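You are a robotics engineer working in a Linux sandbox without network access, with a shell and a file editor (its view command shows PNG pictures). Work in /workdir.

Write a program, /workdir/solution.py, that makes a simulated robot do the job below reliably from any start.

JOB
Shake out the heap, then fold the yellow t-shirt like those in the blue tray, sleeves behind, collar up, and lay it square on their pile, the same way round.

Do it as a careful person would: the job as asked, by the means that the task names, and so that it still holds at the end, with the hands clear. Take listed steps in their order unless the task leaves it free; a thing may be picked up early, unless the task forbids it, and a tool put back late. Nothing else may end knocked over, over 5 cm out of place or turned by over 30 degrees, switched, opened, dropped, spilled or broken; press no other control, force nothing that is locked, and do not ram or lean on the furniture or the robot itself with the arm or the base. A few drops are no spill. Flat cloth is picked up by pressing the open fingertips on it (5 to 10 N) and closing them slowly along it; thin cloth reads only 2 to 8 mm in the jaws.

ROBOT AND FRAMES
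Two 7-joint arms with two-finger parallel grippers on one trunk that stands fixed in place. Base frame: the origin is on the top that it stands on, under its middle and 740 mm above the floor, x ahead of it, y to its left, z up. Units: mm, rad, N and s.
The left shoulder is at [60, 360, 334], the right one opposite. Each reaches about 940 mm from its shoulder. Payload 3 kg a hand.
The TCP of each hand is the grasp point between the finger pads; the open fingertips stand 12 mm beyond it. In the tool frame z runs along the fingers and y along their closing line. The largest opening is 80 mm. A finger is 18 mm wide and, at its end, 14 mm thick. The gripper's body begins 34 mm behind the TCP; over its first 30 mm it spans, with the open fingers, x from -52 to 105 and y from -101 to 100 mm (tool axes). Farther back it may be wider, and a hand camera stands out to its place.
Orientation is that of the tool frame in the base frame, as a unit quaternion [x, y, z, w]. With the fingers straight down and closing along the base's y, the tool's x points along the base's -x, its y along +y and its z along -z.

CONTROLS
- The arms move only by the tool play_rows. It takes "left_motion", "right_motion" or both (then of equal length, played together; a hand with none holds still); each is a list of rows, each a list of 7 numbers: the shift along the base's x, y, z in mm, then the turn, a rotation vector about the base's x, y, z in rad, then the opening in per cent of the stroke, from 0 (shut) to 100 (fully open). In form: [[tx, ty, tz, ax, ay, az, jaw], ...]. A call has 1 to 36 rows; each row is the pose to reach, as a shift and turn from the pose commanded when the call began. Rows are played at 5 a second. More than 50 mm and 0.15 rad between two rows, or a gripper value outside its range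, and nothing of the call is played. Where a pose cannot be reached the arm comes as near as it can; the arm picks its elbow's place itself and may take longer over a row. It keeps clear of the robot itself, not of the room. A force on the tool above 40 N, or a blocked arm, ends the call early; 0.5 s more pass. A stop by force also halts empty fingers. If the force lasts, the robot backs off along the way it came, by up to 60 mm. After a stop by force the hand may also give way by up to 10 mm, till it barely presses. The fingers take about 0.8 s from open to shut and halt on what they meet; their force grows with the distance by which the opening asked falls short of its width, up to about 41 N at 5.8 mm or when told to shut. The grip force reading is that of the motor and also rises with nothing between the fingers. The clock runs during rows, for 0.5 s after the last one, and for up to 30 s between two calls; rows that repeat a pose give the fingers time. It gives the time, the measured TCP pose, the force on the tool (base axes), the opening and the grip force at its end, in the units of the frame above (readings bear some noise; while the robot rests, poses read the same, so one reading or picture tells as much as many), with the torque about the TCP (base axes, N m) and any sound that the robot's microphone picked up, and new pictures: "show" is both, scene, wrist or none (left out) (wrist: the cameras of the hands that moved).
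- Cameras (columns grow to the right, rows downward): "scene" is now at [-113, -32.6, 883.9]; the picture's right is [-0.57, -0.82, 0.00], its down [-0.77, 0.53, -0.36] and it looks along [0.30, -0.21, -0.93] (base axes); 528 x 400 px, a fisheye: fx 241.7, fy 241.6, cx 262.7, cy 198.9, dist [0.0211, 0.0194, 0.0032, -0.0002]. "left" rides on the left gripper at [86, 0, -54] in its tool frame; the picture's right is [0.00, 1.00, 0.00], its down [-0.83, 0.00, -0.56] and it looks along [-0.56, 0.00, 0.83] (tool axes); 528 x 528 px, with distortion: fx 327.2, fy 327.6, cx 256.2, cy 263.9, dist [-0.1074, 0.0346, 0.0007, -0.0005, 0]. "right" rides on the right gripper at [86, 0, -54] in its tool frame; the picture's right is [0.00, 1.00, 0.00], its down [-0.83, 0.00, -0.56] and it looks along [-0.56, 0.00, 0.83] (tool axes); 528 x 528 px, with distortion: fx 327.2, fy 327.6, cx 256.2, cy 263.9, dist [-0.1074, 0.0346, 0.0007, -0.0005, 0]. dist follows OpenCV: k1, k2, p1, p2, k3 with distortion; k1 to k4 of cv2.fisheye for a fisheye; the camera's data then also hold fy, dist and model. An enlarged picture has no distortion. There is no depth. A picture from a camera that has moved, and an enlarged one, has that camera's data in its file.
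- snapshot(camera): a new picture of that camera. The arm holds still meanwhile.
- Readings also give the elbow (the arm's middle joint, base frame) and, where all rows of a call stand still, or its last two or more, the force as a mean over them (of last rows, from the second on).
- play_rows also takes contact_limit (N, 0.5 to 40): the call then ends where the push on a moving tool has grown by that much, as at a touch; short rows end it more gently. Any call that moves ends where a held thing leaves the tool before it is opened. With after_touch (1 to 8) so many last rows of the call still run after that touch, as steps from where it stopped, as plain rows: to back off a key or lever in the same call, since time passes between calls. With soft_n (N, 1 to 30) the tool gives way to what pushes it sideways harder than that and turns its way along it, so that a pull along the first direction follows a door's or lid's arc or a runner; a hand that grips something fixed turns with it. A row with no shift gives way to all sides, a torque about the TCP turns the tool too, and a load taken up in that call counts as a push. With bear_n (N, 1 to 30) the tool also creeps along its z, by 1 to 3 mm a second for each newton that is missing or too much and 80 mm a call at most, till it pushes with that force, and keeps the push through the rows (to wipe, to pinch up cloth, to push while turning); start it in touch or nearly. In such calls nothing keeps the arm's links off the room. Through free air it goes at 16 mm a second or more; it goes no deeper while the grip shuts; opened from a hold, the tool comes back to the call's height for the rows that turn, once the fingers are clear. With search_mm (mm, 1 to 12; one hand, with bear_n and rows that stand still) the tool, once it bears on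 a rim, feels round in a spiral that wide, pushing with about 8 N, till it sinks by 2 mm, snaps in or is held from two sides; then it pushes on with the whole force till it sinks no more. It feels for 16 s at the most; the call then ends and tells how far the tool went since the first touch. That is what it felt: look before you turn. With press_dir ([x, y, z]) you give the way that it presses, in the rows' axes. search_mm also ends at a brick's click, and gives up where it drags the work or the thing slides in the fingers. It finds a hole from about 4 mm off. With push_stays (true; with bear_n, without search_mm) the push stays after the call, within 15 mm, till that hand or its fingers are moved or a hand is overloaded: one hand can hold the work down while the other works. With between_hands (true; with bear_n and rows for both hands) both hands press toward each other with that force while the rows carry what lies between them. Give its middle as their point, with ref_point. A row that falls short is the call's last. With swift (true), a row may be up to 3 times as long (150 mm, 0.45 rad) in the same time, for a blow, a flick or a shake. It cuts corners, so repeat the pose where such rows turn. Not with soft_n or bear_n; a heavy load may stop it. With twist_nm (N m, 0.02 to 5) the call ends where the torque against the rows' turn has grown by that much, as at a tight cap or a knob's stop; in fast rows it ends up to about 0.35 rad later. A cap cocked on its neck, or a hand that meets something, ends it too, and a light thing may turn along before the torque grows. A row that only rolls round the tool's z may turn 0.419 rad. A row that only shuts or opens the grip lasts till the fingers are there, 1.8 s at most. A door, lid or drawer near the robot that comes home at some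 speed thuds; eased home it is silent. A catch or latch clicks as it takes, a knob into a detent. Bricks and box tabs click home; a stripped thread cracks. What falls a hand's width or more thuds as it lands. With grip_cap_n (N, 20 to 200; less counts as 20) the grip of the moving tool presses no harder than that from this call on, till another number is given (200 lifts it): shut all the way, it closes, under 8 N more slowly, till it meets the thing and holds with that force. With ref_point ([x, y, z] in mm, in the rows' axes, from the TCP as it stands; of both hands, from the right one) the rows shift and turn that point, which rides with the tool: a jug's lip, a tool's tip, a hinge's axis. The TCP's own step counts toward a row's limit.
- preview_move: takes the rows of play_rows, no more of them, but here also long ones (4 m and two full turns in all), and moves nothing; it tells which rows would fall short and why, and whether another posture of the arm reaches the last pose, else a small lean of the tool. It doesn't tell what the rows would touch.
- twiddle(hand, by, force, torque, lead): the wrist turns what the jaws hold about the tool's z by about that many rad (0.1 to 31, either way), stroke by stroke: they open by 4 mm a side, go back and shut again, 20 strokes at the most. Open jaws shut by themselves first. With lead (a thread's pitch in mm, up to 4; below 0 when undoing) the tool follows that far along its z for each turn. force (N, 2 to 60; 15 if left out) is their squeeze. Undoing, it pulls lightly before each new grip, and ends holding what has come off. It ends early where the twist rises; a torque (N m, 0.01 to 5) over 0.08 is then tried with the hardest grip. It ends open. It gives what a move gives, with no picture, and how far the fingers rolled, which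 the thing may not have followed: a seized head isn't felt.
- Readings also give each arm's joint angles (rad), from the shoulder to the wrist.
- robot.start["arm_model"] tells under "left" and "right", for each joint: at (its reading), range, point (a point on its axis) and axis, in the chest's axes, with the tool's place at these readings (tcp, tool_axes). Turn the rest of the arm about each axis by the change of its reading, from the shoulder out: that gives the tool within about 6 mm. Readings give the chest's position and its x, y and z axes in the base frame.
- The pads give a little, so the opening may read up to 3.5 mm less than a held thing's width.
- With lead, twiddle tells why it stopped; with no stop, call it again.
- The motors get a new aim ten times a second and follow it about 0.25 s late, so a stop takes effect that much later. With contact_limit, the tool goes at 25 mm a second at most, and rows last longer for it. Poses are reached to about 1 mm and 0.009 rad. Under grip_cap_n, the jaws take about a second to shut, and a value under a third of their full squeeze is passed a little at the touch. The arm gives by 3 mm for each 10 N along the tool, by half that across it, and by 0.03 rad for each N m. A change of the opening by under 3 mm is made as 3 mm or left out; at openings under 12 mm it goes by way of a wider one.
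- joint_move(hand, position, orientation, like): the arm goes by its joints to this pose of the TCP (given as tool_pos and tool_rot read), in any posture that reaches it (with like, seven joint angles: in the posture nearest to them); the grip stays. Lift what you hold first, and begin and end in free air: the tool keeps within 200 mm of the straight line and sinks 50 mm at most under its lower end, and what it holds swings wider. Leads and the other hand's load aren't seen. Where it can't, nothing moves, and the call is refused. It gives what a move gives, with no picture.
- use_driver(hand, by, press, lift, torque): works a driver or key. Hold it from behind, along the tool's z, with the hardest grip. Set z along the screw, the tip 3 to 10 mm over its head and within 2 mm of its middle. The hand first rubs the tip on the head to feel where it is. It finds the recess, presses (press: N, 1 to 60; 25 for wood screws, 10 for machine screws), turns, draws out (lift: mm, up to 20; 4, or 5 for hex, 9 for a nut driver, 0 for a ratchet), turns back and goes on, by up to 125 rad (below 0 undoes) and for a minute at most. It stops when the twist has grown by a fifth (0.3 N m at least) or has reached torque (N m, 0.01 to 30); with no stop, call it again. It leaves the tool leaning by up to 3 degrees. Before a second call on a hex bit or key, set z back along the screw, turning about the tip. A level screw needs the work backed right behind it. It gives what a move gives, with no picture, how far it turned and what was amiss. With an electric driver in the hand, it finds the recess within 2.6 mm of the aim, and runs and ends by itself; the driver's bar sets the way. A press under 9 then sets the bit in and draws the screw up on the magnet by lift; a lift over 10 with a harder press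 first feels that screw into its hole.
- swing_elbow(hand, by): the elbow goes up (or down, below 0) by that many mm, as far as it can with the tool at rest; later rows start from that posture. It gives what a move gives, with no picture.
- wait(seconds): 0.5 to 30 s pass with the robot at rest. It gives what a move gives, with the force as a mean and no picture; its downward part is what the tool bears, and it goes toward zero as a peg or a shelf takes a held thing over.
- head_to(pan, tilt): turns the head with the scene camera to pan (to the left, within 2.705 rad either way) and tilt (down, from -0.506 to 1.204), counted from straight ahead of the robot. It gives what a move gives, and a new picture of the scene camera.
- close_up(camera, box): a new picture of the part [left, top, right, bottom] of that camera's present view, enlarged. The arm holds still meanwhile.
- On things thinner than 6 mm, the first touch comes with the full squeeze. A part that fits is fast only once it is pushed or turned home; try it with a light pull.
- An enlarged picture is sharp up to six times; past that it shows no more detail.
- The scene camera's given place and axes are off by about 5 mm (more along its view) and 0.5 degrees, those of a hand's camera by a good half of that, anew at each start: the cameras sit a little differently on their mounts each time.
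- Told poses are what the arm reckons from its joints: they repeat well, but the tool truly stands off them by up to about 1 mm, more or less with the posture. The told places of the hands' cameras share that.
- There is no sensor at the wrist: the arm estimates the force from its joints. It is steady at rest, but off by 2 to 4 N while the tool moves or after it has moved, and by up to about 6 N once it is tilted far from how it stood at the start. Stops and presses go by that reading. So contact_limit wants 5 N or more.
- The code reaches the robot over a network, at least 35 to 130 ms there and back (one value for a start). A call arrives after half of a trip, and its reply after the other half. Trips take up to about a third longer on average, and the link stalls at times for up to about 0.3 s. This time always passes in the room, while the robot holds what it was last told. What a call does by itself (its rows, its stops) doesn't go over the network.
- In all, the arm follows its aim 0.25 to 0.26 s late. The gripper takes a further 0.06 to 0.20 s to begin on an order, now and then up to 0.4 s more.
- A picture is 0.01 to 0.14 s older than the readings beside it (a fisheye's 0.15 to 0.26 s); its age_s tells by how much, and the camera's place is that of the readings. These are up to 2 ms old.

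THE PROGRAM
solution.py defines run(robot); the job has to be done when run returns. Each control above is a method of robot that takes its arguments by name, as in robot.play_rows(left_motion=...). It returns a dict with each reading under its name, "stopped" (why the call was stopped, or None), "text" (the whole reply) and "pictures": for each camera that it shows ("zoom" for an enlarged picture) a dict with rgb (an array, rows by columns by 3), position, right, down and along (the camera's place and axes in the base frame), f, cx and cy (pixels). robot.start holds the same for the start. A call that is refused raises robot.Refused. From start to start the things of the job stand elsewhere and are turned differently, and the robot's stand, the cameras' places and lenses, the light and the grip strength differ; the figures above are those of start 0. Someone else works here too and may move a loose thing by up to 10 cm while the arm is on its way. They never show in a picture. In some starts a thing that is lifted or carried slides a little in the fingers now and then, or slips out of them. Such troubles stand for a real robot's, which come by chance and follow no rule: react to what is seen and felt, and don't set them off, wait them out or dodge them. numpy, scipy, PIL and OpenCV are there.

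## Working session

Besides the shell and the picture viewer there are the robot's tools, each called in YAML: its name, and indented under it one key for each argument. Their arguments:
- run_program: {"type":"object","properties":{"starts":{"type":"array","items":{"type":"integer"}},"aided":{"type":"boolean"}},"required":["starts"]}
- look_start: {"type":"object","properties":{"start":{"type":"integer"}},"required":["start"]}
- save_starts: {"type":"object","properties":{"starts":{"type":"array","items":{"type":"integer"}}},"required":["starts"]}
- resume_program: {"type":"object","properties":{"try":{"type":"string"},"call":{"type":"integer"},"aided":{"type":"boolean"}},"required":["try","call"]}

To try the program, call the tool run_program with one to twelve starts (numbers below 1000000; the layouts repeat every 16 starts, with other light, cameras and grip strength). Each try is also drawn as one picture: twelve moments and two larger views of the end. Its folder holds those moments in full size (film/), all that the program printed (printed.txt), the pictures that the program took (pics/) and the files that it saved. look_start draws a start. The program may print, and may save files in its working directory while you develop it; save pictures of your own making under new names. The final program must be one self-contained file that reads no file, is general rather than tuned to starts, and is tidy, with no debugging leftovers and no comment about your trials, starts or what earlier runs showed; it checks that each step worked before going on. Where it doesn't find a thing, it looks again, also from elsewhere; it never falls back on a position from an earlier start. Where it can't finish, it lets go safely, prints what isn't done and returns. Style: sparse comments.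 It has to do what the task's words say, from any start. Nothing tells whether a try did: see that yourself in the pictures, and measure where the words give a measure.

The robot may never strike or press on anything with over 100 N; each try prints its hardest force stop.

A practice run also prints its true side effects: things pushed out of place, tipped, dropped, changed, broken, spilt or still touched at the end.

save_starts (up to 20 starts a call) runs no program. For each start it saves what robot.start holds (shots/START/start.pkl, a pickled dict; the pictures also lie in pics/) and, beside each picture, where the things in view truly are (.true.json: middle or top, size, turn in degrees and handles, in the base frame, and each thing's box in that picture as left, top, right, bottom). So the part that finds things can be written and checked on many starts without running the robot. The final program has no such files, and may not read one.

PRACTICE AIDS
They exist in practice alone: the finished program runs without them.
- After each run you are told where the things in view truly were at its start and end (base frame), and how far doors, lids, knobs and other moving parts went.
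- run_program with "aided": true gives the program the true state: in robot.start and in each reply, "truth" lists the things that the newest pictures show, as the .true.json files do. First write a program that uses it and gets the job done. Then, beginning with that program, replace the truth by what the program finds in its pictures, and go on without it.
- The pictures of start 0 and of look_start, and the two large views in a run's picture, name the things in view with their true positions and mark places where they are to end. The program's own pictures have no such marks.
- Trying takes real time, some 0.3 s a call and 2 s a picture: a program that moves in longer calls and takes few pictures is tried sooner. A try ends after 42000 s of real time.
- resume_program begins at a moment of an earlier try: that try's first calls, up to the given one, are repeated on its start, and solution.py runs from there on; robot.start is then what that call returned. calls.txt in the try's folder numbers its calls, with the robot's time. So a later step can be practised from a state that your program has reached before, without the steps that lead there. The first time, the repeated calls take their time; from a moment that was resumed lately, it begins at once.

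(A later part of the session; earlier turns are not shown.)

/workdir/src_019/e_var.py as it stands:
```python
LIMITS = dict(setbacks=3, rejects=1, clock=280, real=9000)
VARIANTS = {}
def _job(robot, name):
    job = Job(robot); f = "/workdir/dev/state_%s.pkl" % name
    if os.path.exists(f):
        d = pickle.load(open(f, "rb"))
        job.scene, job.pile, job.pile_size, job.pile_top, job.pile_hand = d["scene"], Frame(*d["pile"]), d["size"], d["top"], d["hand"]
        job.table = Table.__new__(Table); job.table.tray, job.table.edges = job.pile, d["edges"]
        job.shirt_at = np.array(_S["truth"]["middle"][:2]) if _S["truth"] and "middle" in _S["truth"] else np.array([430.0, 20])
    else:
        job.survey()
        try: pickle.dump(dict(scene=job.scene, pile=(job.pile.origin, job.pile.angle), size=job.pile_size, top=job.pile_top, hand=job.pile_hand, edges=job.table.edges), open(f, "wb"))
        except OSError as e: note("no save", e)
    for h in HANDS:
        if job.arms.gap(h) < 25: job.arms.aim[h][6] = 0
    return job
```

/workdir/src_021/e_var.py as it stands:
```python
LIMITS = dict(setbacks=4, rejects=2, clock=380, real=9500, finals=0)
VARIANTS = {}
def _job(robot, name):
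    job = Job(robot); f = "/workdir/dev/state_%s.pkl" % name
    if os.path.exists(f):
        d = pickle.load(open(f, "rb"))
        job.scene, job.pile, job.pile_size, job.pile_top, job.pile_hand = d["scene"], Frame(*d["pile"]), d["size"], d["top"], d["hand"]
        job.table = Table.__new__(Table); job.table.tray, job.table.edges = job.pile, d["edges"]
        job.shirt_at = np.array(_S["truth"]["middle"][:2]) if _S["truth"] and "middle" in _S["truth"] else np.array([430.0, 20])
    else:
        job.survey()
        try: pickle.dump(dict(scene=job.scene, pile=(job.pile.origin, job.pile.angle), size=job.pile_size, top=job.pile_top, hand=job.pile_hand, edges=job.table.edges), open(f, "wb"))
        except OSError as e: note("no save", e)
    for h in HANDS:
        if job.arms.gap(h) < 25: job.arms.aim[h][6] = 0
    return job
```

```bash
cd /workdir && ls && wc -l src/* && cat dev/build.sh && cat src/e_var.py
```

```text
__pycache__
dev
pics
runs
shots
solution.py
src
src_018
src_019
src_021
src_025
src_025b
start0
view
  407 src/a_see.py
  309 src/b_move.py
 1003 src/c_job.py
   90 src/d_dev.py
    7 src/e_var.py
    7 src/e_var_base.py
 1823 total
#!/bin/sh
cd /workdir
if [ "$1" = final ]; then cat src/a_see.py src/b_move.py src/c_job.py | grep -v '#DEV$' > solution.py
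else cat src/a_see.py src/b_move.py src/c_job.py src/d_dev.py src/e_var.py > solution.py; fi
python3 -m py_compile solution.py && wc -l solution.py
LIMITS = dict(setbacks=4, rejects=2, clock=480, real=9500, finals=0)
VARIANTS = {}
def _resume(robot, stage):
    init = Job.__init__
    def patched(s, r): init(s, r); s.stage = stage
    Job.__init__ = patched; LIMITS["clock"] = robot.start["clock"] + 170; LIMITS["rejects"] = 0
    _run(robot)
```

```bash
cd /workdir && cat src/a_see.py
```

```text
"""Shake out the yellow t-shirt, fold it and lay it on the pile in the blue tray."""
import re
from contextlib import suppress
from functools import partial
from itertools import permutations, product

import cv2
import numpy as np
from scipy.ndimage import binary_fill_holes, gaussian_filter1d, maximum_filter1d
from scipy.spatial import cKDTree
from scipy.spatial.transform import Rotation

HANDS = ("left", "right")
OTHER = {"left": "right", "right": "left"}
SIDE = {"left": 1.0, "right": -1.0}
SHOULDER = {"left": np.array([60.0, 360.0]), "right": np.array([60.0, -360.0])}
POST = np.array([30.0, 0.0])
UP = np.array([0.0, 0.0, 1.0])

# Half of the flat shirt's outline: across from the middle, and along from the collar's top.
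HALF_SHIRT = np.array([(0, -6), (40, -5), (52, 0), (62, -10), (136, -41), (197, -69), (250, -105),
                       (202, -188), (161, -180), (161, -426), (0, -426)], float)
SHIRT_LENGTH = 426.0
RIM = 12.0
SEAM = 90.0  # the top is trusted only up to this far short of the tray's middle


class Setback(Exception):
    """A step did not work; the job is taken up again from what is seen."""


def vec(*parts):
    return np.hstack(parts).astype(float)


def unit(v):
    return v / (np.linalg.norm(v, axis=-1, keepdims=True) + 1e-9)


def heading(v):
    return np.degrees(np.arctan2(v[..., 1], v[..., 0]))


def direction(degrees):
    a = np.radians(degrees)
    return np.stack([np.cos(a), np.sin(a)], -1)


def left_of(v):
    return np.stack([-v[..., 1], v[..., 0]], -1)


def wrap(degrees):
    return (degrees + 180) % 360 - 180


def resample(polygon, step):
    """Evenly spaced points of a closed outline, anticlockwise, with their outward normals."""
    if np.sum(left_of(polygon) * np.roll(polygon, -1, 0)) < 0:
        polygon = polygon[::-1]
    closed = np.vstack([polygon, polygon[:1]])
    run = np.r_[0, np.cumsum(np.linalg.norm(np.diff(closed, axis=0), axis=1))]
    at = np.linspace(0, run[-1], max(8, int(run[-1] / step)), endpoint=False)
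    points = np.stack([np.interp(at, run, closed[:, k]) for k in (0, 1)], 1)
    smooth = gaussian_filter1d(points, 5 / step, axis=0, mode="wrap")
    return points, -left_of(unit(np.roll(smooth, -1, 0) - np.roll(smooth, 1, 0)))


class Frame:
    """A place on the table with a collar direction; arrays give many frames at once."""

    def __init__(self, origin, angle):
        self.origin, self.angle = np.asarray(origin, float), angle
        self.along = direction(angle)
        self.across = -left_of(self.along)

    def __getitem__(self, index):
        return Frame(self.origin[index], np.asarray(self.angle)[index])

    def world(self, u, v):
        return self.origin + u * self.across + v * self.along

    def local(self, points):
        offset = points - self.origin
        return np.stack([np.sum(offset * self.across, -1), np.sum(offset * self.along, -1)], -1)

    def gap(self, points, size):
        """How far points lie outside a rectangle of that size round the origin; inside, below zero."""
        beyond = np.abs(self.local(points)) - np.divide(size, 2)
        return np.linalg.norm(np.maximum(beyond, 0), axis=-1) + np.minimum(beyond.max(-1), 0)

    def towards(self, other, share):
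        return Frame(self.origin + share * (other.origin - self.origin), self.angle + share * wrap(other.angle - self.angle))

    def carried(self, frame, to):
        """Where a frame ends that rides along as this one moves to another."""
        return Frame(to.world(*self.local(frame.origin)), frame.angle + to.angle - self.angle)


def project(picture, points):
    """Pixels of base-frame points; those that the camera cannot see come out negative."""
    axes = np.array([picture["right"], picture["down"], picture["along"]], float)
    x, y, z = np.moveaxis((points - np.asarray(picture["position"], float)) @ axes.T, -1, 0)
    k = picture.get("dist")
    if picture.get("model") == "fisheye":
        r = np.hypot(x, y) + 1e-9
        t = np.arctan2(r, z)
        scale = t * (1 + t**2 * (k[0] + t**2 * (k[1] + t**2 * (k[2] + t**2 * k[3])))) / r
        u, v, seen = x * scale, y * scale, t < 1.15
    else:
        u, v = x / np.maximum(z, 1.0), y / np.maximum(z, 1.0)
        r2 = np.minimum(u * u + v * v, 3.0)
        seen = (z > 1) & (r2 < 2.2)
        if k is not None and len(k):
            radial = 1 + r2 * (k[0] + r2 * (k[1] + r2 * k[4]))
            u, v = (u * radial + 2 * k[2] * u * v + k[3] * (r2 + 2 * u * u),
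                    v * radial + k[2] * (r2 + 2 * v * v) + 2 * k[3] * u * v)
    pixels = np.stack([u * picture["f"] + picture["cx"], v * picture.get("fy", picture["f"]) + picture["cy"]], -1)
    pixels[~seen] = -1e4
    return pixels


class View:
    """A picture redrawn to scale on a plane, with the colours that matter picked out."""

    def __init__(self, picture, origin, axes, low, high, res):
        self.picture, self.origin, self.axes = picture, np.asarray(origin, float), np.asarray(axes, float)
        self.low, self.res = np.asarray(low, float), res
        grid = np.stack(np.meshgrid(*(np.arange(a, b, res) for a, b in zip(low, high))), -1)
        pixels = project(picture, self.origin + grid @ self.axes).astype(np.float32)
        rows, columns = picture["rgb"].shape[:2]
        self.seen = np.all((pixels >= 0) & (pixels <= [columns - 1, picture.get("last_row", rows - 1)]), -1)
        smooth = cv2.GaussianBlur(np.asarray(picture["rgb"], np.float32), (0, 0), 0.8)
        self.rgb = cv2.remap(smooth, pixels[..., 0], pixels[..., 1], cv2.INTER_LINEAR) + 4
        r, g, b = np.moveaxis(self.rgb, -1, 0)
        self.yellow = self.seen & (b < 0.585 * g) & (r > 0.93 * g) & (r < 1.6 * g) & (g > 22)
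        self.blue = self.seen & (b > 1.35 * r) & (g > 1.3 * r)
        self.red = self.seen & (r > 1.9 * g) & (r > 45)
        self.navy = self.seen & (b > 1.17 * g) & (g < 1.3 * r) & (b > r)

    @classmethod
    def level(cls, picture, centre, half, z=3.0, res=2.0):
        return cls(picture, z * UP, np.eye(3)[:2], np.subtract(centre, half), np.add(centre, half), res)

    @classmethod
    def upright(cls, picture, foot, sideways, half, bottom, top, res=2.0):
        return cls(picture, vec(foot[:2], 0), [vec(sideways, 0), UP], (-half, bottom), (half, top), res)

    def points(self, mask):
        return self.low + self.res * np.argwhere(mask)[:, ::-1]

    def grid(self):
        return self.points(np.ones_like(self.seen)).reshape(*self.seen.shape, 2)

    def blobs(self, mask, least, bridge=6.0):
        """Connected parts of a mask with at least that area, holes filled, largest first."""
        size = 2 * int(round(bridge / self.res / 2)) + 1
        mask = cv2.morphologyEx(mask.astype(np.uint8), cv2.MORPH_OPEN, np.ones((2, 2), np.uint8))
        mask = cv2.morphologyEx(mask, cv2.MORPH_CLOSE, cv2.getStructuringElement(cv2.MORPH_ELLIPSE, (size, size)))
        _, labels, stats, _ = cv2.connectedComponentsWithStats(mask)
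        areas = stats[1:, cv2.CC_STAT_AREA] * self.res**2
        return [Blob(self, binary_fill_holes(labels == k + 1)) for k in np.argsort(-areas) if areas[k] >= least]

    def cloths(self, least=5000, within=True):
        near = cv2.dilate(self.yellow.astype(np.uint8), np.ones((int(50 / self.res),) * 2, np.uint8)) > 0
        return self.blobs((self.yellow | (self.red | self.navy) & near) & within, least)


class Blob:
    def __init__(self, view, mask):
        self.view, self.mask = view, mask
        self.points = view.points(mask)
        self.centre = self.points.mean(0)
        self.area = len(self.points) * view.res**2
        contour = max(cv2.findContours(mask.astype(np.uint8), cv2.RETR_EXTERNAL, cv2.CHAIN_APPROX_NONE)[0], key=len)
        self.outline, self.normals = resample(view.low + view.res * contour[:, 0].astype(float), 3.0)
        rim = cv2.dilate(mask.astype(np.uint8), np.ones((5, 5), np.uint8)) > 0
        self.whole = view.seen[rim].all() and not (rim[[0, -1]].any() or rim[:, [0, -1]].any())
        self.motif = view.points(mask & (view.red | view.navy))
        self.shows_motif = len(self.motif) * view.res**2 > 150

    def holds(self, points):
        column, row = np.moveaxis(np.round((points - self.view.low) / self.view.res).astype(int), -1, 0)
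        rows, columns = self.mask.shape
        return self.mask[row.clip(0, rows - 1), column.clip(0, columns - 1)]

    def hull(self):
        """The dark body of the motif, told from the cloth round it under any light."""
        _, g, b = np.moveaxis(self.view.rgb, -1, 0)
        parts = self.view.blobs((self.depth() > 6) & (b > 0.97 * g) & (g < 0.8 * np.median(g[self.mask])) & ~self.view.red, 300)
        return parts[0] if parts else None

    def porthole(self):
        """The middle of the pale spot in the motif, or of all the motif where there is none."""
        _, g, b = np.moveaxis(self.view.rgb, -1, 0)
        hull, size = self.hull(), int(16 / self.view.res)
        near = hull is not None and cv2.dilate(hull.mask.astype(np.uint8), np.ones((size, size), np.uint8)) > 0
        pale = self.view.blobs(near & (self.depth() > 15) & (b > 0.72 * g) & (g > np.median(g[self.mask])), 40)
        return pale[0].centre if pale else self.motif.mean(0)

    def motif_heading(self):
        """Which way the motif points: along its length, to the end with the pale spot."""
        hull = self.hull()
        points = hull.points if hull else self.motif
        axis = np.linalg.eigh(np.cov(points.T))[1][:, 1]
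        return heading(axis * np.sign(axis @ (self.porthole() - self.motif.mean(0)) + 1e-9))

    def depth(self):
        return cv2.distanceTransform(self.mask.astype(np.uint8), cv2.DIST_L2, 5) * self.view.res

    def lifted(self, points, z):
        """Where points of the view lie if they are truly at that height."""
        eye = np.asarray(self.view.picture["position"], float)
        return eye[:2] + (points - eye[:2]) * (eye[2] - z) / (eye[2] - self.view.origin[2])

    def spot_near(self, point, inset):
        """The spot nearest to a point that lies that far inside."""
        depth = self.depth()
        spots = self.view.points(depth >= min(inset, depth.max()))
        return spots[np.argmin(np.linalg.norm(spots - point, axis=1))]

    def edge_from(self, spot, outward):
        line = spot + np.arange(0.0, 300)[:, None] * outward
        return line[np.argmin(self.holds(line))]

    def box(self, collar=None):
        return rectangle(self.outline, collar)


def rectangle(points, collar=None):
    """Frame and size (across, along) of the tightest rectangle, headed most nearly that way."""
    centre, size, angle = cv2.minAreaRect(points.astype(np.float32))
    if collar is None:
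        collar = angle if size[0] > size[1] else angle + 90
    turns = int(round(wrap(collar - angle) / 90))
    return Frame(centre, angle + 90 * turns), np.array(size if turns % 2 else size[::-1])


def straight_edges(blob):
    """Pairs of corners with a fairly straight border between them, as (unlikeness to the hem, corner, corner)."""
    outline, n = blob.outline, len(blob.outline)
    bend = wrap(heading(np.roll(outline, -10, 0) - outline) - heading(outline - np.roll(outline, 10, 0)))
    corners = np.flatnonzero((bend > 42) & (bend == maximum_filter1d(bend, 15, mode="wrap")))
    edges = []
    for a, b in permutations(corners, 2):
        chord = outline[b] - outline[a]
        length, inward = np.linalg.norm(chord), left_of(unit(chord))
        off = (outline[a] - outline[np.arange(a, b + n * (b < a)) % n]) @ inward
        if 200 < length < 390 and off.max() < 45 and off.min() > -75:
            sides = [unit(outline[(k + 40 * way) % n] - outline[(k + 5 * way) % n]) @ inward for k, way in ((a, -1), (b, 1))]
            skew = np.degrees(np.arccos(np.clip(sides, -1, 1)))
            cost = ((length - 308) / 30)**2 + (off.max() / 14)**2 + (off.min() / 30)**2
            cost += np.sum(np.minimum((skew / 22)**2, 2) + np.maximum(70 - bend[[a, b]], 0) / 12)
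            edges.append((cost, outline[a], outline[b]))
    return sorted(edges, key=lambda edge: edge[0])


SHIRT, SHIRT_NORMALS = resample(np.vstack([HALF_SHIRT, HALF_SHIRT[-2:0:-1] * [-1, 1]]), 9.0)
# How much it matters for the folding that the cloth reaches each point of the outline.
SHIRT_WEIGHTS = np.select([np.abs(SHIRT[:, 0]) < 100, np.abs(SHIRT[:, 0]) > 166, SHIRT[:, 1] > -200, SHIRT[:, 1] < -385],
                          [np.where(SHIRT[:, 1] > -200, 1.0, 0.7), 0.0, 0.45, 0.4], 0.8)
YOKE = (np.abs(SHIRT[:, 0]) < 165) & (SHIRT[:, 1] > -80)


class ShirtFit:
    """The flat shirt's outline, slid from the best of some guessed frames onto the borders of a blob."""

    def __init__(self, blob, guesses, weights=0.25 + SHIRT_WEIGHTS, sigmas=(24, 18, 14, 12, 10, 9, 8, 8)):
        self.blob = blob
        outline, tree = blob.outline, cKDTree(blob.outline)
        origin, angle = np.array([g.origin for g in guesses]), np.array([g.angle for g in guesses])
        for sigma in sigmas:
            frames = Frame(origin[:, None], angle[:, None])
            points = frames.world(SHIRT[:, :1], SHIRT[:, 1:])
            facing = frames.world(SHIRT_NORMALS[:, :1], SHIRT_NORMALS[:, 1:]) - frames.origin
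            distance, nearest = tree.query(points)
            normal = blob.normals[nearest]
            close = np.exp(-0.5 * (distance / sigma)**2) * (np.sum(facing * normal, -1) > 0.6)
            lever = np.sum(left_of(points - frames.origin) * normal, -1) / 200
            rows = np.concatenate([normal, lever[..., None]], -1)
            miss = np.sum((outline[nearest] - points) * normal, -1)
            system = np.einsum("sp,spi,spj->sij", close * weights, rows, rows) + 0.3 * np.eye(3)
            step = np.linalg.solve(system, np.einsum("sp,spi->si", close * weights * miss, rows)[..., None])[..., 0]
            origin, angle = origin + step[:, :2], angle + np.degrees(step[:, 2] / 200)
        best = np.argmax(close @ weights)
        self.frame = Frame(origin[best], angle[best])
        self.outline = self.frame.local(outline)
        self.match, self.yoke_match = close[best] @ weights / weights.sum(), close[best, YOKE].mean()
        self.shortfalls = distance[best] * ~blob.holds(points[best]) * SHIRT_WEIGHTS
        self.sleeves = min(np.max(side * self.outline[:, 0]) for side in (1, -1))

    @classmethod
    def whole(cls, blob, edges):
        box, _ = blob.box()
        middles = [Frame(box.origin, box.angle + turn) for turn in range(0, 360, 90)]
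        hems = [Frame((a + b) / 2, heading(b - a) + 90) for _, a, b in edges[:3]]
        return cls(blob, [Frame(f.world(0, SHIRT_LENGTH * (0.5 if f in middles else 1)), f.angle) for f in middles + hems])

    @classmethod
    def yoke(cls, blob):
        """The fit of collar and shoulders alone, tried all round the blob."""
        angles = heading(np.roll(blob.outline, -35, 0) - np.roll(blob.outline, 35, 0)) - 90
        guesses = [Frame(point + 6 * direction(angle), angle) for point, angle in zip(blob.outline[::5], angles[::5])]
        return cls(blob, guesses, np.where(YOKE, 1.0, 0.3) * (SHIRT[:, 1] > -230), (16, 12, 10, 8, 7, 6, 5, 5))

    def edge_near(self, u, v):
        return self.blob.outline[np.argmin(np.linalg.norm(self.outline - [u, v], axis=1))]


class Table:
    """The free part of the top: inside its edges, clear of the tray and of the robot's own feet."""

    def __init__(self, view, pile):
        self.pile, self.edges, self.annex = pile, [], None
        towards = pile.across * np.sign(pile.across @ (pile.origin - POST))
        grid = view.grid()
        logs = np.log(cv2.GaussianBlur(view.rgb, (0, 0), 0.8))
        tone = np.dstack([logs[..., 0] - logs[..., 1], logs[..., 2] - logs[..., 1], 0.35 * logs[..., 1]])
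        things = cv2.dilate((view.yellow | view.blue | ~view.seen).astype(np.uint8), np.ones((9, 9), np.uint8)) > 0
        sample = ~things & (np.abs(grid[..., 0] - 290) < 140) & (np.abs(grid[..., 1]) < 170)
        wood = ~things & (np.linalg.norm(tone[..., :2] - np.median(tone[sample][:, :2], 0), axis=-1) < 0.1)
        wood &= (grid[..., 0] > 140) & ((grid - pile.origin) @ towards < -SEAM)
        layers = np.dstack([tone, wood]).astype(np.float32)
        for contrast in (0.05, 0.035, 0.025):
            for angle in () if self.edges else (pile.angle, pile.angle + 180):
                self.find_edge(view, layers, angle, contrast)
        if self.edges:
            towards = left_of(self.edges[0][0]) * np.sign(left_of(self.edges[0][0]) @ towards)
        self.seam = Frame(pile.origin - SEAM * towards, heading(towards))

    def find_edge(self, view, layers, angle, contrast):
        """Add the nearest long, sharp, straight border of the wood that faces about that way."""
        offsets, run = np.arange(330.0, 850, 4), np.arange(-800.0, 800, 8)
        angles = angle + np.arange(-7, 7.1, 1)
        counts, shares = [], []
        for outward in direction(angles):
            where = (offsets[:, None, None] * outward + run[:, None] * left_of(outward) - view.low) / view.res
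            band = cv2.remap(layers, *np.moveaxis(where.astype(np.float32), -1, 0), cv2.INTER_LINEAR)
            inner, outer = np.roll(band, 2, 0), np.roll(band, -2, 0)
            wood = np.roll(band[..., 3], 4, 0) > 0.9
            sharp = wood & (np.linalg.norm((inner - outer)[..., :3], axis=-1) > contrast)
            counts.append(sharp.sum(1))
            shares.append(sharp.sum(1) / (wood.sum(1) + 8))
        score = np.array(counts) * (np.array(shares) > 0.55)
        score[:, :4] = score[:, -2:] = 0
        found = np.flatnonzero(score.max(0) >= 22)
        if len(found):
            near = score[:, found[0]:found[0] + 10]
            turn, offset = np.unravel_index(np.argmax(near), near.shape)
            self.edges.append((direction(angles[turn]), offsets[found[0] + offset]))

    def inside(self, points):
        across, beyond = np.moveaxis(self.seam.local(points), -1, 0)
        inside = np.maximum(-beyond, np.minimum(self.annex[0] - np.abs(across), self.annex[1] - beyond)) if self.annex else -beyond
        return np.min([inside] + [offset - points @ outward for outward, offset in self.edges], 0)

    @staticmethod
    def from_robot(points):
        gaps = [np.linalg.norm(points - foot, axis=-1) - 105 for foot in SHOULDER.values()]
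        return np.min(gaps + [np.linalg.norm(points - POST, axis=-1) - 65, points[..., 0] - 40], 0)

    def room(self, points):
        """How far points lie inside the free part."""
        return np.min([self.inside(points), self.from_robot(points), self.from_pile(points) - 20], 0)

    def roomiest(self, hand):
        spots = np.mgrid[280:560:20, -240:241:20].reshape(2, -1).T.astype(float)
        near = np.abs(np.linalg.norm(spots - SHOULDER[hand], axis=1) - 500)
        return spots[np.argmax(np.minimum(self.room(spots), 220) - 0.3 * near - 0.2 * np.abs(spots[:, 1]))]

    def from_pile(self, points):
        return np.maximum(self.pile.gap(points, (200, 240)), 0)

    def crowding(self, points):
        """Grows as a hand at these points comes near to the pile."""
        return 0.6 * np.maximum(115 - self.from_pile(points), 0)**2


def find_piles(view):
    """Yellow cloth with a blue rim round it, the best rimmed first."""
    near_blue = cv2.dilate(view.blue.astype(np.uint8), np.ones((int(44 / view.res),) * 2, np.uint8))
    rim = Blob(view, near_blue > 0) if near_blue.any() else None
    piles = []
    parts = view.blobs(view.blue, 600, bridge=44)
    for part in parts[:3]:
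        points = np.vstack([other.points for other in parts if np.linalg.norm(other.centre - part.centre) < 320])
        centre, size, angle = cv2.minAreaRect(points.astype(np.float32))
        inside = np.all(np.abs(Frame(centre, angle + 90).local(view.grid())) < np.array(size) / 2 + 30, -1)
        piles += [(rim.holds(cloth.outline).mean(), cloth) for cloth in view.cloths(12000, inside)[:1]]
    return [cloth for rimmed, cloth in sorted(piles, key=lambda p: -p[0] * p[1].area) if rimmed > 0.25]


def find_tray(pile, collar):
    """Frame and size of the tray under a pile."""
    view = View.level(pile.view.picture, pile.centre, (240, 240), RIM, 1.0)
    parts = view.blobs(view.blue, 300)
    if not parts:
        raise Setback("the tray's rim was not made out")
    return rectangle(np.vstack([part.outline for part in parts]), collar)


def collar_frame(blob):
    """Frame and size of a folded shirt that lies face up: its motif is at the end away from the collar."""
    frame, size = blob.box()
    if blob.shows_motif and frame.local(blob.motif)[:, 1].mean() > 0:
        frame = Frame(frame.origin, frame.angle + 180)
    return frame, size
```

```bash
cd /workdir && cat src/b_move.py
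```

```text
FAST, BRISK, EASY, SLOW = 115.0, 70.0, 45.0, 14.0  # mm a row
FINGERS_DOWN = Rotation.from_quat([0, 1, 0, 0])
TIP, FINGER = 12.0, 14.0
UPPER_ARM, FOREARM = 327.0, 393.0
# Balls (x, y, z, radius) that fill the hand and wrist, in the tool frame.
HAND_BALLS = np.array([(0, 0, -10, 28), (0, 68, -70, 38), (0, -68, -70, 38), (0, 0, -70, 42),
                       (80, 0, -70, 35), (0, 0, -150, 50), (0, 0, -220, 54)], float)


def at(place=None, turn=None, jaw=None, rows=1):
    """A waypoint: TCP place, (yaw, pitch, roll) from fingers down, opening in mm. What is left out stays."""
    blank = [np.nan] * 3
    return vec(blank if place is None else place, blank if turn is None else turn, np.nan if jaw is None else jaw, rows)


def rotation(turn):
    return Rotation.from_euler("ZYX", turn, degrees=True) * FINGERS_DOWN


def drop_to_tips(turn, opening):
    """How far the lowest corner of the fingertips lies below the TCP."""
    corners = [(x, y * (opening / 2 + FINGER), TIP) for x in (-9, 9) for y in (-1, 1)]
    return -rotation(turn).apply(corners)[:, 2].min()


def tilted(turn, towards, degrees):
    """That turn, rolled so that the fingers point that much towards a side."""
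    return vec(turn[:2], degrees * np.sign(left_of(direction(turn[0])) @ towards))


def balls(poses):
    return poses[:, None, :3] + np.einsum("nij,bj->nbi", rotation(poses[:, 3:6]).as_matrix(), HAND_BALLS[:, :3])


def radius(hand, place):
    return np.linalg.norm(place[..., :2] - SHOULDER[hand], axis=-1)


def azimuth(hand, place):
    return heading(place[..., :2] - SHOULDER[hand])


def easy_yaw(hand, place):
    """The yaw that leaves the last joint in the middle of its range."""
    return azimuth(hand, place) - 45 * SIDE[hand]


def wrist_strain(hand, place, lean):
    """How far the wrist is out of easy range or too straight, or the elbow behind its base, at an outward lean."""
    a = np.radians(lean)
    out = radius(hand, place) - 207 * np.sin(a) - 88 * np.cos(a)
    up = place[..., 2] + 207 * np.cos(a) - 88 * np.sin(a) - 333
    span = np.hypot(out, up)
    bend = np.arccos(np.clip((UPPER_ARM**2 + span**2 - FOREARM**2) / (2 * UPPER_ARM * span), -1, 1))
    elbow_out, elbow_up = (UPPER_ARM * f(np.arctan2(up, out) + bend) for f in (np.cos, np.sin))
    wrist = np.degrees(np.arctan2(up - elbow_up, out - elbow_out)) + 78 - lean
    return (np.maximum(span - 680, 0) + np.maximum(250 - span, 0) + np.maximum(-40 - elbow_out, 0)
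            + 0.5 * np.maximum(14 - wrist, 0))


def leaning(hand, place, yaw, level=False, apart=np.inf):
    """The turn with that yaw, leant no more than reach needs, and away from a hand that far ahead of it.

    Level keeps both fingertips at one height and the camera off the table.
    """
    leans = np.arange(-30.0, 46, 2)
    lean = np.radians(leans[np.argmin(wrist_strain(hand, place, leans) + 0.05 * np.abs(leans))])
    ahead, aside = np.sin(lean) * direction(azimuth(hand, place) - yaw)
    roll = np.degrees(np.arcsin(aside))
    pitch = min(-np.degrees(np.arctan2(ahead, np.cos(lean))), max((apart - 205) / 5, -14))
    return vec(yaw, max(pitch, -16), np.clip(roll, -5, 5)) if level else vec(yaw, pitch, roll)


def hover(hand, place, z):
    """The point at that height over a place, or as near to it as the arm gets with ease."""
    outward = unit(place[:2] - SHOULDER[hand])
    return vec(place[:2] + outward * max(340 - radius(hand, place), 0), z)


def lack(value, least):
    return np.maximum(least - value, 0)**2


def reach_cost(hand, place, z=0.0):
    """Some hundreds where a place at about that height is awkward to reach, over ten thousand where it cannot be."""
    r = radius(hand, place)
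    arm, post = unit(place - SHOULDER[hand]), POST - SHOULDER[hand]
    past_post = np.linalg.norm(post - np.clip(arm @ post, 0, r)[..., None] * arm, axis=-1)
    near = sum(weight * lack(r - 0.2 * z, least) for weight, least in ((0.03, 430), (0.3, 325), (3, 260)))
    return near + 2 * lack(past_post, 190) + lack(radius(OTHER[hand], place), 280) + 3 * lack(-r, -760)


def pair_cost(left, right, z=0.0):
    """Grows as two hands get out of easy reach or into the way of each other's arm."""
    apart = np.linalg.norm(left - right, axis=-1)
    lean = unit(left - right) * np.clip(0.6 * (205 - apart), 0, 40)[..., None]
    cost = reach_cost("left", left + lean, z) + reach_cost("right", right - lean, z)
    for hand, own, other in (("left", left, right), ("right", right, left)):
        arm = unit(own - SHOULDER[hand])
        aside = -SIDE[hand] * np.sum((other - own) * left_of(arm), -1)
        needed = np.clip(0.55 * (radius(hand, own) + 0.5 * z - 0.9 * apart - 394), 20, 0.4 * apart + 60)
        cost = cost + 3 * lack(aside, needed) * (np.sum((other - own) * arm, -1) < 0)
    return cost


def back_to_back(places):
    """Yaws that point the cameras away from each other, the jaws closing across the line between the hands."""
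    yaw = wrap(heading(places["left"][:2] - places["right"][:2]) - 90)
    return {"left": yaw - 90, "right": yaw + 90}


def joined(*parts):
    return {hand: [waypoint for part in parts for waypoint in part[hand]] for hand in parts[0]}


class Pinch:
    """At edge points, the inner finger rests on the cloth while the outer one, tilted down to the table, sweeps the edge in."""

    def __init__(self, table, edges, outward, yaws, width=36, over=3, tilt=4, thickness=4):
        self.again = lambda k: Pinch(table, edges, outward, yaws, width + 6 * k, over - 7 * k, tilt / (1 + k), thickness)
        self.approach, self.sweep, self.grips = {}, {}, {}
        self.apart = np.linalg.norm(edges["left"] - edges["right"]) if len(edges) == 2 else np.inf
        across = outward * np.cos(np.radians(tilt))
        clear = max(thickness - (width + FINGER) * np.sin(np.radians(tilt)), 0) + 2
        for hand, edge in edges.items():
            turn = tilted(leaning(hand, vec(edge, TIP), yaws[hand], True, self.apart), -outward, tilt)
            tip = rotation(turn).apply([0, 0, TIP])[:2]
            grip = self.grips[hand] = edge + min(over, table.inside(edge) - FINGER) * outward - width * across
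            start, end = (vec(grip + gap / 2 * across - tip, drop_to_tips(turn, gap) + clear) for gap in (width, 1.5 * thickness))
            self.approach[hand] = [at(hover(hand, start, 110), turn, width), at(start + 25 * UP), at(start, rows=2)]
            self.sweep[hand] = [at(rows=3), at(end, jaw=1.5 * thickness, rows=5)]

    def then(self, *paths):
        return joined(self.approach, self.sweep, *paths)


class ForceStop(Setback):
    """The robot ended a move early."""


class Arms:
    def __init__(self, robot):
        self.robot, self.state = robot, robot.start
        self.aim = {hand: vec(np.zeros(6), min(self.gap(hand), 80)) for hand in HANDS}
        for hand in HANDS:
            self.reset(hand)

    def reset(self, hand):
        """Aim at where the hand is, with the angles told in the way nearest to the last aim."""
        yaw, pitch, roll = (self.turn(hand) * FINGERS_DOWN.inv()).as_euler("ZYX", degrees=True)
        last = self.aim[hand][3:6]
        change = min((wrap(turn - last) for turn in ((yaw, pitch, roll), (yaw + 180, 180 - pitch, roll + 180))), key=np.linalg.norm)
        self.aim[hand] = vec(self.place(hand), last + change, self.aim[hand][6])

    def place(self, hand):
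        return np.array(self.state[hand + "_tool_pos"], float)

    def turn(self, hand):
        return Rotation.from_quat(self.state[hand + "_tool_rot"])

    def gap(self, hand):
        return self.state[hand + "_finger_gap"]

    def holds(self, hand):
        return self.aim[hand][6] == 0 and self.gap(hand) > 0.6

    def call(self, name, **arguments):
        try:
            reply = getattr(self.robot, name)(**arguments)
        except self.robot.Refused as refusal:
            raise Setback(f"{name} was refused: {refusal}") from refusal
        if "left_tool_pos" in reply:
            self.state = reply
        return reply

    def picture(self, camera):
        picture = self.call("snapshot", camera=camera)["pictures"][camera]
        return dict(picture, last_row=350) if camera in HANDS else picture

    def enlarged(self, scene, point, half):
        """A close-up of the scene camera around a point."""
        middle = project(scene, point[None])[0]
        reach = np.clip(half * scene["f"] / np.linalg.norm(point - scene["position"]), 30, 190)
        rows, columns = scene["rgb"].shape[:2]
        middle = np.clip(middle, reach, [columns - reach, rows - reach])
        box = [int(b) for b in (*(middle - reach), *(middle + reach))]
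        return self.call("close_up", camera="scene", box=box)["pictures"]["zoom"]

    def plan(self, paths, step):
        """One pose a row for each hand, the hands passing their waypoints together."""
        poses = {hand: self.aim[hand][None] for hand in paths}
        for k in range(max(map(len, paths.values()))):
            lines, rows = {}, 1
            for hand, path in paths.items():
                start, waypoint = poses[hand][-1], path[k] if k < len(path) else at()
                line = np.linspace(start, np.where(np.isnan(waypoint[:7]), start, waypoint[:7]), 121)
                r = radius(hand, line)
                least = np.minimum(min(r[0], r[-1]), np.interp(line[:, 2], (150, 400), (345, 440)))
                line[:, :2] += unit(line[:, :2] - SHOULDER[hand]) * np.maximum(least - r, 0)[:, None]
                change = 120 * np.diff(line, axis=0)
                rows = max(rows, waypoint[7], np.linalg.norm(change[:, :3], axis=1).max() / step,
                           np.linalg.norm(change[0, 3:6]) / (6.8 * max(1, step / EASY)))
                lines[hand] = line
            picks = np.linspace(0, 120, int(np.ceil(rows - 1e-6)) + 1)[1:]
            for hand, line in lines.items():
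                poses[hand] = np.vstack([poses[hand], np.array([np.interp(picks, range(121), c) for c in line.T]).T])
        return {hand: p[1:] for hand, p in poses.items()}

    def rows(self, poses):
        return {hand + "_motion": np.c_[p[:, :3] - self.place(hand),
                                        (rotation(p[:, 3:6]) * self.turn(hand).inv()).as_rotvec(),
                                        np.clip(p[:, 6] / 0.8, 0, 100)].tolist() for hand, p in poses.items()}

    def hand_gap(self, poses):
        left, right = (balls(poses.get(hand, self.aim[hand][None])) for hand in HANDS)
        sizes = HAND_BALLS[:, 3]
        return np.min(np.linalg.norm(left[:, :, None] - right[:, None], axis=-1) - sizes[:, None] - sizes)

    def can_reach(self, paths):
        poses = self.plan({hand: [vec(waypoint[:7], 1) for waypoint in path] for hand, path in paths.items()}, 140.0)
        rows = {name: r[:36] for name, r in self.rows(poses).items()}
        try:
            return "every row is in reach" in self.call("preview_move", **rows)["text"]
        except Setback:
            return False

    def pick(self, choices):
        """The first of some (paths, ...) that the arms can follow, if any."""
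        choice = next((choice for choice in choices if self.can_reach(choice[0])), None)
        note("pick", [c is choice for c in choices].index(True) if choice else "NONE", "of", len(choices))  #DEV
        return choice

    def jump(self, hand, pose):
        """Go to a pose by the joints, ending with the elbow up; tells whether the arm could."""
        base, wrist = SIDE[hand] * np.radians([-azimuth(hand, pose), pose[3] - azimuth(hand, pose)])
        try:
            reply = self.call("joint_move", hand=hand, position=pose[:3].tolist(), orientation=rotation(pose[3:6]).as_quat().tolist(),
                              like=[float(q) for q in (base, 0.1, 0, 2.2, 0, 0.9, wrist)])
        except Setback:
            return False
        self.aim[hand] = vec(pose[:6], self.aim[hand][6])
        if reply["stopped"]:
            self.reset(hand)
        return not reply["stopped"]

    def untwist(self, drift=0.35):
        """Over many moves the upper arms drift round; turn them back."""
        for hand in HANDS:
            if abs(self.state[hand + "_joint angles"][2]) > drift and self.place(hand)[2] > 90:
                self.jump(hand, self.aim[hand])

    def travel(self, poses):
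        """Take empty hands through free air; arms that get stuck on the way go on by their joints."""
        try:
            self.move({hand: [pose] for hand, pose in poses.items()})
        except Setback:
            stuck = [hand for hand in sorted(poses, key=lambda h: -self.place(h)[2]) if not self.jump(hand, poses[hand])]
            note("JUMPED", stuck)  #DEV
            if not all(self.jump(hand, poses[hand]) for hand in stuck):
                raise
        self.untwist()

    def move(self, paths, step=FAST, **options):
        poses = self.plan(paths, step)
        if self.hand_gap(poses) < min(5, self.hand_gap({}) - 1):
            return self.move_in_turn(paths, step)
        if step > EASY:
            options["swift"] = True
        shortfalls = 0
        while len(next(iter(poses.values()))):
            turned = np.max([np.abs(p[:, 3:6] - self.aim[hand][3:6]).sum(1) for hand, p in poses.items()], 0)
            count = min(36, int(np.argmax(np.r_[turned, 999] > 170)))
            played = self.play({hand: p[:count] for hand, p in poses.items()}, options)
            poses = {hand: p[played:] for hand, p in poses.items()}
            if played < count:
                shortfalls += 1
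                if shortfalls > 6:
                    raise Setback("the way was out of reach")
                poses = self.plan({hand: [vec(pose, 1) for pose in p] for hand, p in poses.items()}, step)

    def move_in_turn(self, paths, step):
        clear = [hand for hand in paths if self.hand_gap(self.plan({hand: paths[hand]}, step)) > 5]
        if len(paths) < 2 or not clear or any(map(self.holds, HANDS)):
            raise Setback("the hands would meet")
        for hand in (clear[0], OTHER[clear[0]]):
            self.move({hand: paths[hand]}, step)

    def play(self, poses, options):
        """Play rows and tell how many were played; one that falls a little short is the last."""
        reply = self.call("play_rows", **self.rows(poses), **options)
        poses = {hand: np.vstack([self.aim[hand], p]) for hand, p in poses.items()}
        miss = np.max([np.linalg.norm(p[:, :3] - self.place(hand), axis=1)
                       + 100 * (rotation(p[:, 3:6]) * self.turn(hand).inv()).magnitude() for hand, p in poses.items()], 0)
        last = len(miss) - 1
        if reply["stopped"]:
            last -= np.argmin(miss[::-1])
        elif short := re.search(r"out of reach.*?row (\d+)", reply["text"]):
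            last = min(int(short[1]), last)
        for hand, p in poses.items():
            self.aim[hand] = vec(self.place(hand), p[last, 3:]) if reply["stopped"] or miss[last] > 15 else p[last]
            if (rotation(p[last, 3:6]) * self.turn(hand).inv()).magnitude() > 0.04 and abs(abs(p[last, 4]) - 90) > 15:
                self.reset(hand)
        if reply["stopped"]:
            raise ForceStop(reply["stopped"])
        if miss[last] > (22 if last == len(miss) - 1 else 32):
            raise Setback("a pose was out of reach")
        return last
```

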